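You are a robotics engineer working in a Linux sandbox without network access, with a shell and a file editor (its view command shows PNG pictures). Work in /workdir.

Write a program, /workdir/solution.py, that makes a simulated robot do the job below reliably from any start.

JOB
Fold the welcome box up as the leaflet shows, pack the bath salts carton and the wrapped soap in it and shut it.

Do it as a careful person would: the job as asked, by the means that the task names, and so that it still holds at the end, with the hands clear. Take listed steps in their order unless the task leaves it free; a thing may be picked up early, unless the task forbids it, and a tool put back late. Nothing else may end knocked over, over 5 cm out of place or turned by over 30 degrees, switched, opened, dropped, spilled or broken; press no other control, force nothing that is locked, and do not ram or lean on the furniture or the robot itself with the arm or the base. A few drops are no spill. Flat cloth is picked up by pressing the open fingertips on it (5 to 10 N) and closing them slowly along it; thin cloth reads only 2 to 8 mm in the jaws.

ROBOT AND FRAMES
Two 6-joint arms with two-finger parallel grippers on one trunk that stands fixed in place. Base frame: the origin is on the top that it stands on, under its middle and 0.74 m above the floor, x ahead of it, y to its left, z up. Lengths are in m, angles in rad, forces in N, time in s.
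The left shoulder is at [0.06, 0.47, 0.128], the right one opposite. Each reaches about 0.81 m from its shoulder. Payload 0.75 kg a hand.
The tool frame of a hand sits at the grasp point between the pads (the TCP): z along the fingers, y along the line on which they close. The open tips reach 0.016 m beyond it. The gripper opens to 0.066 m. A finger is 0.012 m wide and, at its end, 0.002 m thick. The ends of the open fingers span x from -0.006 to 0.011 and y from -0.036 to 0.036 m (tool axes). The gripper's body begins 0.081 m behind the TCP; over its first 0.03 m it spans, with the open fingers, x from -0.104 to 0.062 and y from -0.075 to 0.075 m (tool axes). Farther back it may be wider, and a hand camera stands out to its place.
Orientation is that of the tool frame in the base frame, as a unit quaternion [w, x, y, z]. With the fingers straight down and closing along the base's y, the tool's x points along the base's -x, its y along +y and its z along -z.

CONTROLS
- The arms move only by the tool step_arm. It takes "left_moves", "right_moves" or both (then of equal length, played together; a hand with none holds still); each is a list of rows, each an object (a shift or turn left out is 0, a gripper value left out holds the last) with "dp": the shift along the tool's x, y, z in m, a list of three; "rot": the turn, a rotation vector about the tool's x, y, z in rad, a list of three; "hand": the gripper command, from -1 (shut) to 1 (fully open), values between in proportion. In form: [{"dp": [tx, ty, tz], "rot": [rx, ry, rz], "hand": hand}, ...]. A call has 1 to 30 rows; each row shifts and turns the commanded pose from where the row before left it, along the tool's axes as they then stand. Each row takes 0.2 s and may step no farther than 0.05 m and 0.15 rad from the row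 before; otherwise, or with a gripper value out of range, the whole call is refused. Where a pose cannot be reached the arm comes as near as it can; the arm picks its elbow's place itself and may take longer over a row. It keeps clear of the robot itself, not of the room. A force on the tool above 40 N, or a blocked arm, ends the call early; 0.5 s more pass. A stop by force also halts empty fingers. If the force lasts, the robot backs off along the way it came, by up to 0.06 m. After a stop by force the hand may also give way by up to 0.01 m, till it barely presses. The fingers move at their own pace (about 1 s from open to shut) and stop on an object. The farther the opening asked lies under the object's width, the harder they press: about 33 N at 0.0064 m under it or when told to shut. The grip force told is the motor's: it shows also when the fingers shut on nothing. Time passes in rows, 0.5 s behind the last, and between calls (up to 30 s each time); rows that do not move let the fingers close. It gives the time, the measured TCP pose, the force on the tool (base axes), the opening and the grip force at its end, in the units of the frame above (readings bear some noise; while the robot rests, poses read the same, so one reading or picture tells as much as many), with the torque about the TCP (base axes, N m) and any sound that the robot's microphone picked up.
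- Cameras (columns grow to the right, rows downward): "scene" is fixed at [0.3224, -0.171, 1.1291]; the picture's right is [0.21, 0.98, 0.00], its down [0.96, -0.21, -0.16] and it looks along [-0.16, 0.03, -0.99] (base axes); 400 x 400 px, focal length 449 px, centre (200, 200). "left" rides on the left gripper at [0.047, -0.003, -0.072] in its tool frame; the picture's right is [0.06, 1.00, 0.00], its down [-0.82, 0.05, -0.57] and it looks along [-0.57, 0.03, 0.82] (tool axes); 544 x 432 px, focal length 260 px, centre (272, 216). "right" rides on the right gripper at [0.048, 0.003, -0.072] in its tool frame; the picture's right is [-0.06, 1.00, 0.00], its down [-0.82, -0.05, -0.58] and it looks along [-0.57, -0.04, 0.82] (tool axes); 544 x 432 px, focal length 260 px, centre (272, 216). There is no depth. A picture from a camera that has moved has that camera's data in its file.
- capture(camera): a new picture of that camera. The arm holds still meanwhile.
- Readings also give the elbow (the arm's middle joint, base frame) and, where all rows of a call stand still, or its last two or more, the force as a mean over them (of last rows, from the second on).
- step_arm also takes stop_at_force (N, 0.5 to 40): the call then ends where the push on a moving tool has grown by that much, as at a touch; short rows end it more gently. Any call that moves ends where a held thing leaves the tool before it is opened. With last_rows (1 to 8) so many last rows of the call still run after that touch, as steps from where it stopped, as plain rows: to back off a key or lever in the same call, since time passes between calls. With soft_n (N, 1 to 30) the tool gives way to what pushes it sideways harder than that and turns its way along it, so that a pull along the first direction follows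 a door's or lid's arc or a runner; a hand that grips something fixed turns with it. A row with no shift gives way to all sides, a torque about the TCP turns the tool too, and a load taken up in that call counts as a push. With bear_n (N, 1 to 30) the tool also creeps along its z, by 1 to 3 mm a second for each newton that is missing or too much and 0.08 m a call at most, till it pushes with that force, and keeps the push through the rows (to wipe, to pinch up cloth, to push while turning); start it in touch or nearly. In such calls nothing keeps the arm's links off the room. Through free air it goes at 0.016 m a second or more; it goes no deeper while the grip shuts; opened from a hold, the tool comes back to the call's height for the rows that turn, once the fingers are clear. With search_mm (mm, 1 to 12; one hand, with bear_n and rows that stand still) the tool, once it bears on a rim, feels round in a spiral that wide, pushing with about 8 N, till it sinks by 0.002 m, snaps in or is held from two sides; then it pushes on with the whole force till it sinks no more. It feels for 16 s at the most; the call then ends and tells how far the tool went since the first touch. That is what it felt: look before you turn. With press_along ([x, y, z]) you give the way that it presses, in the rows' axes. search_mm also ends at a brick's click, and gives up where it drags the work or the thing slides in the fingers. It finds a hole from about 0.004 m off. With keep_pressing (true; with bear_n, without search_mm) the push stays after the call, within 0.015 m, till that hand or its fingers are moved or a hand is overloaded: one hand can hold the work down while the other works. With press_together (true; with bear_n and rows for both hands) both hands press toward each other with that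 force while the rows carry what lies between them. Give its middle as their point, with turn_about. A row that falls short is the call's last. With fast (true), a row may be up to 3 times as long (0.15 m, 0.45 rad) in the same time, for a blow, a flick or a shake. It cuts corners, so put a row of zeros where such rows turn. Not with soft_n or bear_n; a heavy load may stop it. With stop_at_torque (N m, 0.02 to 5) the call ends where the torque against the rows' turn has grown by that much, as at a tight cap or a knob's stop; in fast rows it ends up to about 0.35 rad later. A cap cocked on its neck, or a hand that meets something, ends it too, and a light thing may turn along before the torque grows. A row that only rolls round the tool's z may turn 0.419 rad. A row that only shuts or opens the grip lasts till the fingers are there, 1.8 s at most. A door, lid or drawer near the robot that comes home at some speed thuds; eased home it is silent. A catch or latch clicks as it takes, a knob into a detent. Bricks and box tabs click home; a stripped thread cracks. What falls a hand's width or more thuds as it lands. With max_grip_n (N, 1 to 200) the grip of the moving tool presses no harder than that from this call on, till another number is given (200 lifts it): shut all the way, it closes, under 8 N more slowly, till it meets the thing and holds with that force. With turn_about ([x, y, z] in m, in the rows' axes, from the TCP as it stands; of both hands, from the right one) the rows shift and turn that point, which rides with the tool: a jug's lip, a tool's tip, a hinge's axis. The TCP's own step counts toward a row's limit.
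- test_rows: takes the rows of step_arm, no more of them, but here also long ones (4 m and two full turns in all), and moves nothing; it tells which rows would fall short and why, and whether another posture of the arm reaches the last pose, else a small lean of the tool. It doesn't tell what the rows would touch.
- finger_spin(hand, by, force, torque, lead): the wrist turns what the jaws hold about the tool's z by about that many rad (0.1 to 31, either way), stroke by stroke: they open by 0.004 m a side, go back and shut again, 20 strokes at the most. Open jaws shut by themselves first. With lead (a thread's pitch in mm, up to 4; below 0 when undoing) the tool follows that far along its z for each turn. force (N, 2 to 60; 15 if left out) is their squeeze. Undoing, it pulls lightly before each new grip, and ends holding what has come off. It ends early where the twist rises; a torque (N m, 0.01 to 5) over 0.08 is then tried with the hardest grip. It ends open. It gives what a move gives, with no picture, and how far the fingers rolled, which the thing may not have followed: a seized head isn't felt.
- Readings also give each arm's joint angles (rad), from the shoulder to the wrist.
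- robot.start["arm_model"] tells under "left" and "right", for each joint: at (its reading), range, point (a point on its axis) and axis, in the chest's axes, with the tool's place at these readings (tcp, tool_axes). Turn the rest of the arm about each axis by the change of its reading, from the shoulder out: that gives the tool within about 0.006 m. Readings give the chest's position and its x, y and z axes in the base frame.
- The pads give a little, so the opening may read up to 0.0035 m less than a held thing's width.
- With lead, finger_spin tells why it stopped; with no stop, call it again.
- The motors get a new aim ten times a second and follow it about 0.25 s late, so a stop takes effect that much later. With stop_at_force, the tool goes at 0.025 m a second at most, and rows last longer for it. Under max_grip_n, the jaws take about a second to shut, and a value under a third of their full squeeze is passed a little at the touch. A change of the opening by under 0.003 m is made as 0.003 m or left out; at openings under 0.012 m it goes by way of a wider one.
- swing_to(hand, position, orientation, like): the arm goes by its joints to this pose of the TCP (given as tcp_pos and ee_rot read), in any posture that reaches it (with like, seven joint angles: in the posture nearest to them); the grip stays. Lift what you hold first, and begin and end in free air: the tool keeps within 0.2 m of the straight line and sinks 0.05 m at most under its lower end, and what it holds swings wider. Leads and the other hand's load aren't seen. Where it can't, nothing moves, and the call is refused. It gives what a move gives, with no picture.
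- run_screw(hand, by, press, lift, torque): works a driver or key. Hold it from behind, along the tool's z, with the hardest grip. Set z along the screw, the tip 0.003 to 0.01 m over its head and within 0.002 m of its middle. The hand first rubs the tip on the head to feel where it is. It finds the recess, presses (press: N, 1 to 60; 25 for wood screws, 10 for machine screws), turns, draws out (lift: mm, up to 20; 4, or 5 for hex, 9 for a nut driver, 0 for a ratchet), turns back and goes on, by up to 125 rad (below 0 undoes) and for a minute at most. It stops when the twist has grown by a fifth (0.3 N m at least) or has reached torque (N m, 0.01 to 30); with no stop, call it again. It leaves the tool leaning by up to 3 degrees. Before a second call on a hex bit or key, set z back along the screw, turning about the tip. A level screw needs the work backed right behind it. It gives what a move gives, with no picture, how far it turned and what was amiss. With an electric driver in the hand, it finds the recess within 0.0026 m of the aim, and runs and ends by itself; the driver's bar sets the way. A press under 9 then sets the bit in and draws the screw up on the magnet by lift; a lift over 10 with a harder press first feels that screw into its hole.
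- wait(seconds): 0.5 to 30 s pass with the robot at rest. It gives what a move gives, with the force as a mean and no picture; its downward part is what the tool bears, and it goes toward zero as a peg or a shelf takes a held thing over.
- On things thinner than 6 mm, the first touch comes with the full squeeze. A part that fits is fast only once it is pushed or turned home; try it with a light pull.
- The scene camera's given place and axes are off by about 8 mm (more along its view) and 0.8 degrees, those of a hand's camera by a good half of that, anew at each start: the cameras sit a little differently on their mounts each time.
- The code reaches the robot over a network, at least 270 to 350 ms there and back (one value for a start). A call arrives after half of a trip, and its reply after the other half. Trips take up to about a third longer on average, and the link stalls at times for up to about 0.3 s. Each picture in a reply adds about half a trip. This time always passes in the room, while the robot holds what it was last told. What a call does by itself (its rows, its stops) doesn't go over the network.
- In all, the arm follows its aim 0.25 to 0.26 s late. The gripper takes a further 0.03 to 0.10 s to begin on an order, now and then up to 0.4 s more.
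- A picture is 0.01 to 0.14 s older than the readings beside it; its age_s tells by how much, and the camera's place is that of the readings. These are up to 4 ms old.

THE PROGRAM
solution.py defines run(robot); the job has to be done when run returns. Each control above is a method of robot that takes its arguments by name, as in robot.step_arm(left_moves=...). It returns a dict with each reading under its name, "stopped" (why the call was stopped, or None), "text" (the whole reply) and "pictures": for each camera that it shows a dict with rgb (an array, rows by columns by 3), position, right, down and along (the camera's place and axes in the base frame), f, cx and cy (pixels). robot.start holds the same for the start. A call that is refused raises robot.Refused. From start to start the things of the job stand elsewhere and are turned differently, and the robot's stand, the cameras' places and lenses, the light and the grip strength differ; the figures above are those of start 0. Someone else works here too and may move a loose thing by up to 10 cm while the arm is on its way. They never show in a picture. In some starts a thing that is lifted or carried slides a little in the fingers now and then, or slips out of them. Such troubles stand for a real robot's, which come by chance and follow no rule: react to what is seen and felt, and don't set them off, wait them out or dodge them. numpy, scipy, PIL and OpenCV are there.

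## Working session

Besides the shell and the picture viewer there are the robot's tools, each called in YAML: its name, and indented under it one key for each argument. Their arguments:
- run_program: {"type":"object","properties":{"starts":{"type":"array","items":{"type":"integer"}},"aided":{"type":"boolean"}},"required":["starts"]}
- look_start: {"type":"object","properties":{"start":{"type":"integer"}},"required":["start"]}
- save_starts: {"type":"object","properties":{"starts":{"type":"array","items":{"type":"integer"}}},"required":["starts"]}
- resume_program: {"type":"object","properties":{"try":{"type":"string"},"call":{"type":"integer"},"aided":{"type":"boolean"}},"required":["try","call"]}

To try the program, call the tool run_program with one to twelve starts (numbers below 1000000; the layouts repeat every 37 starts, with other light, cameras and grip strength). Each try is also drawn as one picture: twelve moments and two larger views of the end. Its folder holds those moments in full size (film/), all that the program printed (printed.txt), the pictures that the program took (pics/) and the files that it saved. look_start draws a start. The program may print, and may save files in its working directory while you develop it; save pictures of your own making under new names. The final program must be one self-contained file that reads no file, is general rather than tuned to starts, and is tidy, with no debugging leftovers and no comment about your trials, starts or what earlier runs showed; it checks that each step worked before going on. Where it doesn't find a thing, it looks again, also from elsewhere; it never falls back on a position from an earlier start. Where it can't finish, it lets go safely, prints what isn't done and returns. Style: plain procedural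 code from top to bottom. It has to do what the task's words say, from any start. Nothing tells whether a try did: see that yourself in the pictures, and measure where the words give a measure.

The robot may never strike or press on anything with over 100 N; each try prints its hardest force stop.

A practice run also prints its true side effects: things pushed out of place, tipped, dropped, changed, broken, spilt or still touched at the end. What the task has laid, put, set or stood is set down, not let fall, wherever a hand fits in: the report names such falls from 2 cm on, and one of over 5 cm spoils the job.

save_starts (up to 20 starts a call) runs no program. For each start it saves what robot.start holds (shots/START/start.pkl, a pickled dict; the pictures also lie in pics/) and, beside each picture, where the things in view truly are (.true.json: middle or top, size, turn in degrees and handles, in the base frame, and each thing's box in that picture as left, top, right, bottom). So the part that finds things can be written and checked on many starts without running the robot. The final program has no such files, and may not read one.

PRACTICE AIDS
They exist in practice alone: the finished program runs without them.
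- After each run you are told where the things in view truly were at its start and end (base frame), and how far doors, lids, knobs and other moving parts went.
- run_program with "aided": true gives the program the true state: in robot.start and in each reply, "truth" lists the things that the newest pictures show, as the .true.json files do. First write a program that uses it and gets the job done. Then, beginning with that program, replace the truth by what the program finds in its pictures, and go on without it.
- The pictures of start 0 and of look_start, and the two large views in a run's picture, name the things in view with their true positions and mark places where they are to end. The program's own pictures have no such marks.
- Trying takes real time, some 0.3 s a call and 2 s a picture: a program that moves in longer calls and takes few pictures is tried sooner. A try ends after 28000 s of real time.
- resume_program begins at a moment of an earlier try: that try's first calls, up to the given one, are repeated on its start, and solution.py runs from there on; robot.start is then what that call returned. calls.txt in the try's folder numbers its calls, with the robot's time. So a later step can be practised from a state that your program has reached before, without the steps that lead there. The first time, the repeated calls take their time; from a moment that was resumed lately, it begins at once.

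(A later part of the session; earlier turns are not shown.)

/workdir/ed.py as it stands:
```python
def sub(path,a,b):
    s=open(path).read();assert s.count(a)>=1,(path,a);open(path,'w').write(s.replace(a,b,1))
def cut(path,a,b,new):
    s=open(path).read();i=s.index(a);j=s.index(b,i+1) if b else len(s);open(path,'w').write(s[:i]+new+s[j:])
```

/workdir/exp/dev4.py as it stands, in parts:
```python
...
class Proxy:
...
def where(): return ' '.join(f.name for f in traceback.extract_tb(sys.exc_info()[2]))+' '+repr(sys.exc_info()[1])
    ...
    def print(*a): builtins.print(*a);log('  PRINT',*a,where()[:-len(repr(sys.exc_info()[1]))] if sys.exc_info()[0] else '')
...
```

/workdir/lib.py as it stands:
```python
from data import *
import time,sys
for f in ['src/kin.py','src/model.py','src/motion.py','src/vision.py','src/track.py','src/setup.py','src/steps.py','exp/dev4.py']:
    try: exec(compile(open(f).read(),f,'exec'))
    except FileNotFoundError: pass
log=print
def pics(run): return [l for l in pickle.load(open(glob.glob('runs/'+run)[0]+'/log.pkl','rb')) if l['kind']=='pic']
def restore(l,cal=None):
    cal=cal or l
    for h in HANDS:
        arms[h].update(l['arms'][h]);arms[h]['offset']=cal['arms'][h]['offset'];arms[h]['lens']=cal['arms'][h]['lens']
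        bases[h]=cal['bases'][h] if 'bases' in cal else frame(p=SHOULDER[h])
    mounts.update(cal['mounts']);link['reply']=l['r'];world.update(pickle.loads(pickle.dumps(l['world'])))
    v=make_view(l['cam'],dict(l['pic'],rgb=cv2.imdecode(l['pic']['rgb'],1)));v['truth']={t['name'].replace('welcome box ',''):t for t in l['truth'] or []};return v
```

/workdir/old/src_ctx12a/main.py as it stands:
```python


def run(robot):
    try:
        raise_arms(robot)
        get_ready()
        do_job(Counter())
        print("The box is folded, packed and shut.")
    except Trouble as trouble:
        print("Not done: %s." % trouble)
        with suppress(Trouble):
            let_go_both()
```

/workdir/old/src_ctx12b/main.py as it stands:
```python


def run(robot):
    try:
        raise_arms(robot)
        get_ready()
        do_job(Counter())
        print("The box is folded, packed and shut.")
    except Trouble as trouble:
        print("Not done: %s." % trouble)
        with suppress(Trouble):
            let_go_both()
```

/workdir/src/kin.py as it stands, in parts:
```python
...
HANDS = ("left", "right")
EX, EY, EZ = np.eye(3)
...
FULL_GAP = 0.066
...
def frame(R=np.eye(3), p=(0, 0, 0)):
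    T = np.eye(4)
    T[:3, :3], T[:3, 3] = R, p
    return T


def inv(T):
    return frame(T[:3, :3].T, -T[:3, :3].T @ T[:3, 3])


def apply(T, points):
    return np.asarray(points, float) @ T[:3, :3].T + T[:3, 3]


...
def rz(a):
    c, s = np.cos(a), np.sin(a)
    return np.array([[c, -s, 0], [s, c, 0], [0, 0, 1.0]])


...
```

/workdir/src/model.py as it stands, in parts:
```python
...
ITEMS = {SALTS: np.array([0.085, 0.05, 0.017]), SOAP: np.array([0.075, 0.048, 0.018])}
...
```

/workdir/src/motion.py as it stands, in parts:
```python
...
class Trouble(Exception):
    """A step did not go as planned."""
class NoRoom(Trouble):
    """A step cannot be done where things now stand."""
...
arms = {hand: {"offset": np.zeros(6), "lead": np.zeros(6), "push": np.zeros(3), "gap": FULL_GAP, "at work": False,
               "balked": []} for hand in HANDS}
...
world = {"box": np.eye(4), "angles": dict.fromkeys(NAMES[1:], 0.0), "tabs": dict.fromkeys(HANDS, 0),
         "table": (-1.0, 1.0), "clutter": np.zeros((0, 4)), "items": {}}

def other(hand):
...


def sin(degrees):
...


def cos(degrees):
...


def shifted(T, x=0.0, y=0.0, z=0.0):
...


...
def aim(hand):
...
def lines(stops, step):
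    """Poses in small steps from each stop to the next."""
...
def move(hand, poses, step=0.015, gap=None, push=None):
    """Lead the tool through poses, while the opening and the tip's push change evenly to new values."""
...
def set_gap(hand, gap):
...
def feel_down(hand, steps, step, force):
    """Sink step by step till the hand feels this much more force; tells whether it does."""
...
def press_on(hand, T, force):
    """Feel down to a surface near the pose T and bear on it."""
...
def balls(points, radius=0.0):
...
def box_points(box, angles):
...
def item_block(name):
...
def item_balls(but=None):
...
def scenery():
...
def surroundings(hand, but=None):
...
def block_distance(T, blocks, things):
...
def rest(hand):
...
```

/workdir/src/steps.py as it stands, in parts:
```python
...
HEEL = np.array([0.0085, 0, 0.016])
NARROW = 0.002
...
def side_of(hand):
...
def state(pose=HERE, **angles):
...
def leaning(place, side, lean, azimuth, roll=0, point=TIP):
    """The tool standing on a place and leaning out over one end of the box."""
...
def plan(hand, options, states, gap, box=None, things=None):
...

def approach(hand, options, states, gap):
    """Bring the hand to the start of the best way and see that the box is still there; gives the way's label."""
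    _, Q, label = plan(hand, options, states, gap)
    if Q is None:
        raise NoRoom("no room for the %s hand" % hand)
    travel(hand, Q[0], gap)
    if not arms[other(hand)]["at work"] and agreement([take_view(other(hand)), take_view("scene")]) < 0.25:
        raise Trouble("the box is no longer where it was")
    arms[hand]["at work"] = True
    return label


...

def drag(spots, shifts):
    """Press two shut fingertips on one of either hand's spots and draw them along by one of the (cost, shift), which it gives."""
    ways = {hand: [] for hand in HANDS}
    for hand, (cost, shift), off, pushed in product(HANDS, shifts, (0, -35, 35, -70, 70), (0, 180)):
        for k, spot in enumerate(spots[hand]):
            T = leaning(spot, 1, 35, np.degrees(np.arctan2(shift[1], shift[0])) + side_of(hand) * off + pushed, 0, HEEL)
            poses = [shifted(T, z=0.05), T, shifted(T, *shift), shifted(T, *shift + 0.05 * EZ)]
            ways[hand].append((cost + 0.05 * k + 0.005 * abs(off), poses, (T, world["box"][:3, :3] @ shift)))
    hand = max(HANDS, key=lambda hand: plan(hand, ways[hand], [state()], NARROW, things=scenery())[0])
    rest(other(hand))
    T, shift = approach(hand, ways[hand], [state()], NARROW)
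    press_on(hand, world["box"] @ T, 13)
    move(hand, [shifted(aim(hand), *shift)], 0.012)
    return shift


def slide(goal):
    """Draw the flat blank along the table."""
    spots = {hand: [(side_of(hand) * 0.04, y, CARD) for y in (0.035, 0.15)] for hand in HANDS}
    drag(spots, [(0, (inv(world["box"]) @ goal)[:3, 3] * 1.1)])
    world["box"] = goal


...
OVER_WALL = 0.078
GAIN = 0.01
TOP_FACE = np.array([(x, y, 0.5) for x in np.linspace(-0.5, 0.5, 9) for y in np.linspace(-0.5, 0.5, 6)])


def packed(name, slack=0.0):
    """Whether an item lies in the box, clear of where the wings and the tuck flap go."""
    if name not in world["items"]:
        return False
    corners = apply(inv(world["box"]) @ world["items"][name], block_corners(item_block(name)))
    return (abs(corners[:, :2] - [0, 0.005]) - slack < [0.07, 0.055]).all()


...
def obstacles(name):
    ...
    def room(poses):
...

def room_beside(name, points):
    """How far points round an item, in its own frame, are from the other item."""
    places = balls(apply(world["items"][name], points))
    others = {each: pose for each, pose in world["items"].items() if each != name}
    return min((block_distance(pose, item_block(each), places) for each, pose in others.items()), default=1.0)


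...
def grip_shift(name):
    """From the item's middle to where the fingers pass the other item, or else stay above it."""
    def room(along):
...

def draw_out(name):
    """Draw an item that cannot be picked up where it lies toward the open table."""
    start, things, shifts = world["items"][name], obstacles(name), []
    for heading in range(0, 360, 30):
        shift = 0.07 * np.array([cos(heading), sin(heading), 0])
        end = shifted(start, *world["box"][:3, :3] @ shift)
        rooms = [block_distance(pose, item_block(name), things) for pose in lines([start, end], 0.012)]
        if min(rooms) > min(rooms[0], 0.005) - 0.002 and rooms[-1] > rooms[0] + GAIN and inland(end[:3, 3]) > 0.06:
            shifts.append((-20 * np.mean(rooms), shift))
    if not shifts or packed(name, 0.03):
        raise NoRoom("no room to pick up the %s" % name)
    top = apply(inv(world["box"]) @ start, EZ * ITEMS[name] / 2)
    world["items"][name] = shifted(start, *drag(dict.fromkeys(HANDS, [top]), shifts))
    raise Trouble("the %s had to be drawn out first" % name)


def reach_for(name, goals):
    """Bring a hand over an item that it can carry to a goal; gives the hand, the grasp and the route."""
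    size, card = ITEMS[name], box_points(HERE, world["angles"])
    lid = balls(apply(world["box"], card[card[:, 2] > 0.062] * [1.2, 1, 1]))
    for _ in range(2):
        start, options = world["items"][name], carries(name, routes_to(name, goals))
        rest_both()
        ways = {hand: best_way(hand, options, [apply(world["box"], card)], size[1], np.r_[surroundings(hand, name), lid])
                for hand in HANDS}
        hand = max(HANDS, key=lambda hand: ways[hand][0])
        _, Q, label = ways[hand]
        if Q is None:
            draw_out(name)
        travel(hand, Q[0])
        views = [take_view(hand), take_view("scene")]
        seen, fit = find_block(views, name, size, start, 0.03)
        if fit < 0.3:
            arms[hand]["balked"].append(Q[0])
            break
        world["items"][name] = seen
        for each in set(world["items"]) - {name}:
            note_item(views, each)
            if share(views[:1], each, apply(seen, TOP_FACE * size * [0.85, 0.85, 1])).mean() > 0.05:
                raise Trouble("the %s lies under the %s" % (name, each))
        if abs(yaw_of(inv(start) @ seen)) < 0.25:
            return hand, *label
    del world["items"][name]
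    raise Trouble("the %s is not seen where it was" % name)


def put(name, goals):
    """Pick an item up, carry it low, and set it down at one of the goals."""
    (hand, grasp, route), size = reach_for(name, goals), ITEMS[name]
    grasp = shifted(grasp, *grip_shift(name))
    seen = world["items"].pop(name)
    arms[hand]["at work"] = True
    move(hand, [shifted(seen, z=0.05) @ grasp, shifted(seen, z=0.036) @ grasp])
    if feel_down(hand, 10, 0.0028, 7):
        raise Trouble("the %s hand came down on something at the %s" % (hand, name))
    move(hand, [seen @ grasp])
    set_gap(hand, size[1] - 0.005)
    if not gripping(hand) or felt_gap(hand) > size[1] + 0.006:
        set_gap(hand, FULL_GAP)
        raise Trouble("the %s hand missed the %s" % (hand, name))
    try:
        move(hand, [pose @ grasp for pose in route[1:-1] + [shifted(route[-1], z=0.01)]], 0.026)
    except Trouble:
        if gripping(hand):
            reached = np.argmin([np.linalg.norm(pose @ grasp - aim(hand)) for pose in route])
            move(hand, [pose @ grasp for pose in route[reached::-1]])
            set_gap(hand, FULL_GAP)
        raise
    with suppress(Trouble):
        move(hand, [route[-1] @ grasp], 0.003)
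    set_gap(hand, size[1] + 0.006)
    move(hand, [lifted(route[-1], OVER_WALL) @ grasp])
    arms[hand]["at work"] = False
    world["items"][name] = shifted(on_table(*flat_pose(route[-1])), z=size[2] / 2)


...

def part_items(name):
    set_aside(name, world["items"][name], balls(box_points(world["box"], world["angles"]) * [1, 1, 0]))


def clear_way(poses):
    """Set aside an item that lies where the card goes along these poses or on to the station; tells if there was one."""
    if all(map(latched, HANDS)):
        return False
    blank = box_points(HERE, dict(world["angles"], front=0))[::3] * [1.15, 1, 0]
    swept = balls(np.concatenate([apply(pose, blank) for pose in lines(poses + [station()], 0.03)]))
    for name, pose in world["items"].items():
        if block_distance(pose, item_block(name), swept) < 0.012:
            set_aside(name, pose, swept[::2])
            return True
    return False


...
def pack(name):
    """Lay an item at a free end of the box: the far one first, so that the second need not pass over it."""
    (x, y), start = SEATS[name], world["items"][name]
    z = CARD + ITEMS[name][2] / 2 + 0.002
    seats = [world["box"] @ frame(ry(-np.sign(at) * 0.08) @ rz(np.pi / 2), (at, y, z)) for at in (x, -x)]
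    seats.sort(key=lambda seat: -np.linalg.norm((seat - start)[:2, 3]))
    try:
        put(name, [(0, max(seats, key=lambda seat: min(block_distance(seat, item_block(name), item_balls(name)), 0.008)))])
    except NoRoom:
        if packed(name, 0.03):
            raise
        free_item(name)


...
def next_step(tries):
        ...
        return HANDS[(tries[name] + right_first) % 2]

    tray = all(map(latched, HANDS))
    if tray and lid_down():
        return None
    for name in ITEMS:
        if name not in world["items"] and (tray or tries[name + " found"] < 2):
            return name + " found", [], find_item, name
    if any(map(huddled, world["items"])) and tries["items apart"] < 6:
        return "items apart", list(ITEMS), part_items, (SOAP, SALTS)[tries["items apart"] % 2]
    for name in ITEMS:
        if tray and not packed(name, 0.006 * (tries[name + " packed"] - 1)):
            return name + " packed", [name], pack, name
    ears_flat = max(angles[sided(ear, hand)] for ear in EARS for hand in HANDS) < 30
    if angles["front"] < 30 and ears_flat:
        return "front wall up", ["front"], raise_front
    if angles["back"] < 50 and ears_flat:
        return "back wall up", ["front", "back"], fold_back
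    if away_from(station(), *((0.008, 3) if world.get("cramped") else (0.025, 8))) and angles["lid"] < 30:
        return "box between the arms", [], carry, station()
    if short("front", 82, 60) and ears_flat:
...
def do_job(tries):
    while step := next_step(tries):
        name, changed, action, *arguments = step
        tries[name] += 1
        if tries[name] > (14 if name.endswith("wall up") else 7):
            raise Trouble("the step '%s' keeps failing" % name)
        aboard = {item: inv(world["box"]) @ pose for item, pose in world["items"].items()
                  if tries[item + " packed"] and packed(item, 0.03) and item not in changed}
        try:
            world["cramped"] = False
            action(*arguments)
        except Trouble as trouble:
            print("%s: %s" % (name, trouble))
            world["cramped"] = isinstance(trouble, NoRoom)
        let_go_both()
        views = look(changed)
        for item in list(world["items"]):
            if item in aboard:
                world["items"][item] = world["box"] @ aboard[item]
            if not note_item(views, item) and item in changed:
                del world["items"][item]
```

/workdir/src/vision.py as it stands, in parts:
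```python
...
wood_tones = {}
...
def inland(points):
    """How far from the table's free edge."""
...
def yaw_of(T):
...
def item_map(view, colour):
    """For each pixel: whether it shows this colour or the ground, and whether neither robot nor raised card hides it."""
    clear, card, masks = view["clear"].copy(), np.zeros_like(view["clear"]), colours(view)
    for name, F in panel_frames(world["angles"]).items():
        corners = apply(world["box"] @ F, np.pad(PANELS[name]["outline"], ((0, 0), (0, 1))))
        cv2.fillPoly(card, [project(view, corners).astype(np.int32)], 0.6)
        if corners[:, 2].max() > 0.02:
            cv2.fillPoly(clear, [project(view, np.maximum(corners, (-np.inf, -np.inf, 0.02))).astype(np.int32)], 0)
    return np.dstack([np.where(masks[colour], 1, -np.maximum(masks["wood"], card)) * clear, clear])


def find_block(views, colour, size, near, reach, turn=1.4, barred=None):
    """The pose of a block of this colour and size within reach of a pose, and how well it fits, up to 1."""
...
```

```bash
cd /workdir && rm -rf old/src_095 && cp -r src old/src_095 && python3 - <<'E'
from ed import *
f='src/steps.py'
sub(f,'''def approach(hand, options, states, gap):
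    """Bring the hand to the start of the best way and see that the box is still there; gives the way's label."""
    _, Q, label = plan(hand, options, states, gap)
''','''def approach(hand, options, states, gap, things=None):
    """Bring the hand to the start of the best way and see that the box is still there; gives the way's label."""
    _, Q, label = plan(hand, options, states, gap, things=things)
''')
cut(f,'def drag(spots, shifts):','def slide(goal):','''def raised_card():
    card = box_points(world["box"], world["angles"])
    return balls(card[card[:, 2] > 0.012])


def drag(spots, shifts, soundings=0):
    """Press shut fingertips on one of either hand's spots and draw them along by one of the (cost, shift), which it gives."""
    ways = {hand: [] for hand in HANDS}
    for hand, (cost, shift), off, pushed, lean in product(HANDS, shifts, (0, -35, 35, -70, 70), (0, 180), (35, 20)):
        for k, spot in enumerate(spots[hand]):
            T = leaning(spot, 1, lean, np.degrees(np.arctan2(shift[1], shift[0])) + side_of(hand) * off + pushed, 0, HEEL)
            poses = [shifted(T, z=0.05), T, shifted(T, *shift), shifted(T, *shift + 0.05 * EZ)]
            ways[hand].append((cost + 0.05 * k + 0.005 * abs(off) + 1.5 * (lean < 35), poses, (T, shift)))
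    fixed = np.r_[scenery(), raised_card()]
    hand = max(HANDS, key=lambda hand: plan(hand, ways[hand], [state()], NARROW, things=fixed)[0])
    rest(other(hand))
    T, shift = approach(hand, ways[hand], [state()], NARROW, np.r_[surroundings(hand), raised_card()])
    met = feel_down(hand, soundings, 0.002, 6)
    press_on(hand, shifted(aim(hand), z=0.003) if met else world["box"] @ T, 13)
    move(hand, [shifted(aim(hand), *world["box"][:3, :3] @ shift)], 0.012)
    return world["box"][:3, :3] @ shift


''')
sub(f,'GAIN = 0.01\n','')
cut(f,'TOP_FACE = ','\n\ndef packed','GRIP_ZONE = np.array([[(-0.026, -0.036, -0.05), (0.026, 0.036, 0.045)]])\n')
cut(f,'def room_beside(name, points):','def reach_for(name, goals):','''def finger_room(name, pose):
    return block_distance(pose, GRIP_ZONE, np.r_[scenery(), item_balls(name), raised_card()])


def hemmed(name):
    """Whether an item that is still to be picked up touches the other one, or leaves the fingers no room."""
    pose = world["items"][name]
    apart = block_distance(pose, item_block(name), item_balls(name)) > 0.002
    return name not in world["seated"] and not (apart and finger_room(name, pose) > 0)


def draw_out(name):
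    """Draw an item that cannot be picked up where it lies toward more room."""
    start, things, shifts = world["items"][name], obstacles(name), []
    for heading, distance in product(range(0, 360, 30), (0.07, 0.022, 0.012)):
        shift = distance * np.array([cos(heading), sin(heading), 0])
        end = shifted(start, *world["box"][:3, :3] @ shift)
        rooms = [block_distance(pose, item_block(name) * [1, 1, 4], things) for pose in lines([start, end], 0.008)]
        gain = finger_room(name, end) - finger_room(name, start)
        if min(rooms) > min(rooms[0], 0.003) - 0.002 and gain > 0.003 and inland(end[:3, 3]) > 0.06:
            shifts.append((-30 * gain - 10 * np.mean(rooms), shift))
    if not shifts:
        raise NoRoom("no room to pick up the %s" % name)
    top = apply(inv(world["box"]) @ start, EZ * ITEMS[name] / 2)
    world["items"][name] = shifted(start, *drag(dict.fromkeys(HANDS, [top]), shifts, 21))


''')
sub(f,'''            draw_out(name)
        travel''','''            draw_out(name)
            raise Trouble("the %s had to be drawn out first" % name)
        travel''')
cut(f,'''        for each in set(world["items"]) - {name}:''','''        if abs(yaw_of(inv(start) @ seen)) < 0.25:''','')
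sub(f,'''    grasp = shifted(grasp, *grip_shift(name))
    seen = world["items"].pop(name)
    arms[hand]["at work"] = True
    move(hand, [shifted(seen, z=0.05) @ grasp, shifted(seen, z=0.036) @ grasp])
''','''    seen = world["items"].pop(name)
    arms[hand]["at work"] = True
    set_gap(hand, FULL_GAP if finger_room(name, seen) > 0.01 else size[1] + 0.009)
    move(hand, [shifted(seen, z=0.05) @ grasp, shifted(seen, z=0.036) @ grasp])
''')
cut(f,'def part_items(name):','def clear_way(poses):','')
sub(f,'''    try:
        put(name, [(0, max(seats, key=lambda seat: min(block_distance(seat, item_block(name), item_balls(name)), 0.008)))])
''','''    world["seated"].discard(name)
    try:
        put(name, [(0, max(seats, key=lambda seat: min(block_distance(seat, item_block(name), item_balls(name)), 0.008)))])
        world["seated"].add(name)
''')
cut(f,'''    if any(map(huddled, world["items"]))''','''            return name + " packed", [name], pack, name''','''    stuck = list(filter(hemmed, sorted(world["items"])))
    if stuck and tries["room round the items"] < 7:
        return "room round the items", stuck, draw_out, stuck[tries["room round the items"] % len(stuck)]
    for name in ITEMS:
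        laid = name in world["seated"] or tries[name + " packed"] > 4
        if tray and not (laid and packed(name, 0.006 * (tries[name + " packed"] - 1))):
''')
sub(f,'''        for item in list(world["items"]):
''','''        for item in list(world["items"]):
            del tries[item + " found"]
''')
sub('src/motion.py','"items": {}}','"items": {}, "seated": set()}')
sub('src/vision.py','''    return np.dstack([np.where(masks[colour], 1, -np.maximum(masks["wood"], card)) * clear, clear])''','''    return np.where(masks[colour][..., None], 1, np.dstack([-np.maximum(masks["wood"], card) * clear, clear]))''')
E
cat > oe.py <<'E'
# flat versus on-edge fits on the staged-drop pictures
exec(open('lib.py').read())
for d in sorted(glob.glob('runs/095*')):
    L=pickle.load(open(d+'/log.pkl','rb'));seen=set()
    for i,l in enumerate(L):
        if l['kind']=='step' and all(v>=2 for v in l['world']['tabs'].values()) and [x.get('cam') for x in L[i-3:i]]==['left','right','scene'] and l['world']['angles']['wing+']<30:
            wood_tones.update(l['wood']);V=[restore(x) for x in L[i-3:i]];world['box']=l['world']['box'];world['angles']=l['world']['angles'];B=inv(world['box'])
            for n,size in ITEMS.items():
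                t=next((v['truth'][n] for v in V if n in v['truth']),None)
                if t is None: continue
                c=apply(B@l['OFF'],t['centre']);key=(n,*np.round(c*100))
                if abs(c[0])>0.15 or key in seen: continue
                seen.add(key);near=world['box']@frame(rz(np.pi/2),(c[0]+0.005,c[1]-0.004,size[2]/2))
                P,f=find_block(V,n,size,near,0.05);U,g=find_block(V,n,size[[0,2,1]],shifted(P,z=(size[1]-size[2])/2),0.03)
                print(d[-3:],n[0],'true',np.round(c*1e3),'flat',np.round((B@P)[:2,3]*1e3),'%.2f'%f,'edge',np.round((B@U)[:2,3]*1e3),'%.2f'%g)
E
python3 oe.py
```

```text
309 b true [-38. -10.  11.] flat [-39.  -9.] 0.64 edge [-53.  -9.] 0.61
309 b true [29. 10. 11.] flat [31. 10.] 0.60 edge [42. 10.] 0.47
309 w true [-58.  -5.  26.] flat [-79.   6.] 0.23 edge [-59.  -5.] 0.60
310 b true [-22.  -5.  11.] flat [-24.  -3.] 0.53 edge [-25.   7.] 0.49
310 b true [32.  7. 11.] flat [31.  8.] 0.69 edge [ 33. -23.] 0.50
310 w true [-61.  -7.  26.] flat [-83.   3.] 0.48 edge [-62. -11.] 0.58
310 w true [-68.  -7.  26.] flat [-90.   3.] 0.42 edge [-71.  -9.] 0.57
311 b true [-144.  -21.    9.] flat [-145.  -19.] 0.82 edge [-155.  -21.] 0.54
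311 b true [-142.  -13.    9.] flat [-141.  -11.] 0.81 edge [-152.  -12.] 0.53
311 b true [25. -0. 11.] flat [25.  1.] 0.63 edge [35. -2.] 0.45
311 b true [25. -1. 11.] flat [27.  0.] 0.60 edge [35. -2.] 0.46
311 w true [-52.  -4.  11.] flat [-52.  -2.] 0.58 edge [-61.  -3.] 0.53
312 b true [-67. -10.  27.] flat [-63.  -0.] 0.26 edge [-67.  -9.] 0.68
312 w true [-68. -12.  64.] flat [-63.  -7.] 0.35 edge [-78.  -8.] 0.45
312 w true [-16. -13.  26.] flat [-30.  -5.] 0.03 edge [-15. -13.] 0.53
313 b true [-37.  -7.  11.] flat [-42.  -6.] 0.61 edge [-23.  -8.] 0.49
313 w true [-137.   -7.    9.] flat [-137.   -7.] 0.80 edge [-130.   -9.] 0.44
313 w true [-132.   -4.    9.] flat [-133.   -4.] 0.79 edge [-129.   -8.] 0.46
313 w true [21. -1. 11.] flat [21. -1.] 0.60 edge [27.  3.] 0.41
314 b true [-36. -10.  27.] flat [-52.  -4.] 0.33 edge [-38.  -8.] 0.61
314 w true [-64.  -9.  65.] flat [-79.  -1.] 0.25 edge [-67.  -4.] 0.46
315 b true [ -8. -12.  11.] flat [-10. -11.] 0.67 edge [  4. -11.] 0.51
315 b true [28.  4. 11.] flat [28.  7.] 0.64 edge [44.  4.] 0.48
315 w true [-23.  -9.  11.] flat [-24.  -3.] 0.57 edge [-34.  -1.] 0.40
317 b true [-106.   -7.   25.] flat [-107.   -3.] 0.28 edge [-108.   -7.] 0.61
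328 b true [-52.  -8.  11.] flat [-55.  -6.] 0.55 edge [-65.  -8.] 0.44
328 w true [-7. -6. 20.] flat [-5. -2.] 0.50 edge [ -9. -14.] 0.44
331 b true [-54.  -9.  11.] flat [-55.  -6.] 0.58 edge [-64.  -8.] 0.49
331 w true [ -9. -11.  21.] flat [-8. -4.] 0.47 edge [-12. -15.] 0.44
331 b true [-55.  -8.  11.] flat [-59.  -5.] 0.52 edge [-70. -15.] 0.42
```

```bash
cd /workdir && wc -l src/* && cat fin.sh mk.sh dr.sh
```

```text
  136 src/kin.py
   19 src/main.py
   81 src/model.py
  387 src/motion.py
   93 src/setup.py
  970 src/steps.py
  109 src/track.py
  338 src/vision.py
 2133 total
#!/bin/bash
cat src/kin.py src/model.py src/motion.py src/vision.py src/track.py src/setup.py src/steps.py src/main.py > solution.py
#!/bin/bash
cat src/kin.py src/model.py src/motion.py src/vision.py src/track.py src/setup.py src/steps.py exp/dev4.py "$@" > solution.py
#!/bin/bash
export OMP_NUM_THREADS=1 OPENBLAS_NUM_THREADS=1; st=$1; shift; echo $@ | xargs -n 1 -P 2 python3 dry.py $st 2>&1 | cut -c1-230
```

```bash
cd /workdir && cat src/main.py && cat dry.py
```

```text
def undone():
    tray = all(map(latched, HANDS))
    parts = [("folding the box up", tray)] + [("packing the " + name, tray and packed(name, 0.03)) for name in ITEMS]
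    return [part for part, done in parts + [("shutting the box", tray and lid_down())] if not done]


def run(robot):
    try:
        raise_arms(robot)
        get_ready()
        do_job(Counter())
    except (Trouble, robot.Refused) as trouble:
        print("Giving up: %s." % trouble)
    for clear_off in (let_go_both, rest_both):
        with suppress(Trouble, robot.Refused):
            clear_off()
    print("Not done: %s." % ", ".join(undone()) if undone() else "The box is folded, packed and shut.")
exec(open('lib.py').read())
import traceback
class Refused(Exception): pass
class Fake:
    Refused=Refused
    def __init__(s): s.t=0
    def reply(s):
        r={'stopped':None,'text':''}
        for h in HANDS:
            q=arms[h]['aim'];T=forward(h,q);x,y,z,w=Rotation.from_matrix(T[:3,:3]).as_quat()
            m=min((q-JOINT_RANGE[:,0]).min(),(JOINT_RANGE[:,1]-q).min())
            if m<0: OUT.append('LIMIT%s'%h[0])
            r.update({h+'_tcp_pos':T[:3,3],h+'_ee_rot':[w,x,y,z],h+'_joint angles':np.insert(q*JOINT_SIGNS[h],2,0),h+'_contact_force':-arms[h]['push'],h+'_finger_gap':0.006 if arms[h]['gap']==0.0025 else max(arms[h]['gap'],0.0015),h+'_grasp_force':15})
        return r
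    def step_arm(s,**k):
        s.t+=0.9+0.2*len(list(k.values())[0]);r=s.reply()
        if any(arms[h]['gap']==0.0045 for h in HANDS): r['text']='click'
        return r
    def swing_to(s,**k): s.t+=2.5;return s.reply()
    def wait(s,seconds): s.t+=seconds;return s.reply()
def layout(s,rng=None):
    T=truth(s);b=T['welcome box'];A=b['yaw']<0
    for h in HANDS: arms[h].update({'aim':REST[h].copy(),'sent':chain(REST[h]),'gap':FULL_GAP,'at work':False,'push':np.zeros(3)});arms[h].pop('holds',None)
    world.clear();world.update(angles=dict.fromkeys(NAMES[1:],0.),tabs=dict.fromkeys(HANDS,0),items={},box=on_table(*b['centre'][:2],np.radians(b['yaw'])),facing=0. if A else np.pi)
    world['edge']=EDGE[s];world['table']=sorted([world['edge'],world['edge']+2*np.cos(world['facing'])])
    l=T.get('leaflet',{'centre':[-0.18,0.1],'yaw':90});L=on_table(*l['centre'][:2],np.radians(l['yaw']+90))@frame(p=(-0.094,0,0))
    face = leaflet_points(np.linspace(-1, 1, 21), np.linspace(0, 1, 12));back = leaflet_points((-1, 1), np.linspace(0, 2, 12)) * [1, 1, 0]
    sh=[t for k,t in T.items() if 'sham' in k];c=sh[0]['centre'] if sh else ((0.42,0.28) if A else (-0.12,-0.33))
    world['clutter']=np.r_[balls(apply(L,np.r_[face,back]),0.008),[(*c[:2],0.008,0.022),(*c[:2],0.043,0.022)]]
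    for n in ITEMS: world['items'][n]=frame(rz(np.radians(T[n]['yaw'])),[*T[n]['centre'][:2],ITEMS[n][2]/2])
    map_room();link['robot']=Fake();link['reply']=link['robot'].reply()
try: EDGE=pickle.load(open('edges.pkl','rb'))
except FileNotFoundError:
    EDGE={}
    for s in range(37):
        st=start(s);link['reply']=st;wood_tones.clear()
        for h in HANDS: take_up_pose(h)
        try: EDGE[s]=find_table_edge([make_view('scene',st['pictures']['scene'])],0. if truth(s)['welcome box']['yaw']<0 else np.pi)
        except Trouble: EDGE[s]=None
    pickle.dump(EDGE,open('edges.pkl','wb'));print(EDGE)
OUT=[]
take_view=lambda c:None;agreement=lambda *a:1;fit_box=lambda *a:None;find_block=lambda v,c,s,near,*a:(near,1);share=lambda *a:np.zeros(1);note_item=lambda *a:True
_ap=approach
def approach(hand,options,states,gap,*a,**k):
    e=plan(hand,options,states,gap,*a,**k)[0]
    if e<-0.2: OUT.append('%s%.2f'%(hand[0],e))
    if e==-np.inf: D['fail']=(hand,options,states,gap,snapshot())
    return _ap(hand,options,states,gap,*a,**k)
def why(hand,options,states,gap,box=None,things=None):
    box=world['box'] if box is None else box;things=surroundings(hand) if things is None else things;R=[]
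    for i,(cost,poses,lab) in enumerate(options):
        for Q,room in joint_paths(hand,box@np.array(poses)):
            if room<-0.3: continue
            far=np.array([[9,9,9.]]);c=np.array([(clearance(hand,q,gap,things,far,True),clearance(hand,q,gap,balls(far),box_points(box@states[min(k,len(states)-1)][0],states[min(k,len(states)-1)][1]),True)) for k,q in enumerate(Q)])
            R.append((min(room/0.2,c.min()/0.015),'opt %d room %.2f things %.0f@%d card %.0f@%d'%(i,room,c[:,0].min()*1e3,c[:,0].argmin(),c[:,1].min()*1e3,c[:,1].argmin()),Q.min(0).round(1),Q.max(0).round(1)))
    for r in sorted(R,key=lambda r:-r[0])[:4]: print('   ',*r[1:])
SN={'raise_front':'RF','fold_back':'FB','carry':'C','square_front':'SF','fold_front_ear':'fe','fold_back_ear':'be','fold_side':'S','pack':'P','fold_wing':'w','fold_tuck':'T','squeeze_wing':'q','shut_lid':'L'}
def go(s,stop=None,verbose=False,prep=None):
    layout(s);OUT.clear();tries=Counter();t=time.time()
    if prep: prep()
    try:
        while step:=next_step(tries):
            name,folds,action,*a=step;tries[name]+=1;n=SN.get(action.__name__,action.__name__)
            if n==stop: break
            OUT.append(n);B=world['box'];I=dict(world['items'])
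            if tries[name]>7: raise Trouble('loop')
            action(*a)
            for h in HANDS: let_go(h)
            if B is not world['box']: OUT[-1]+='(%.0f,%.0f,%.0f)'%(*world['box'][:2,3]*100,np.degrees(yaw_of(world['box'])))
            for k in I:
                if I[k] is not world['items'][k] and n!='P': OUT[-1]+='[%s %.0f,%.0f]'%(k[0],*world['items'][k][:2,3]*100)
            look(folds)
    except Trouble as e:
        OUT.append('FAIL '+' '.join(f.name for f in traceback.extract_tb(sys.exc_info()[2])[1:])+': '+str(e))
        if verbose and 'fail' in D: why(*D.pop('fail')[:4])
    print(s,' '.join(OUT),'| %.0fs cpu %.0f'%(link['robot'].t,time.time()-t),flush=True)
if __name__=='__main__':
    for s in sys.argv[2:]: go(int(s),sys.argv[1],True)
```

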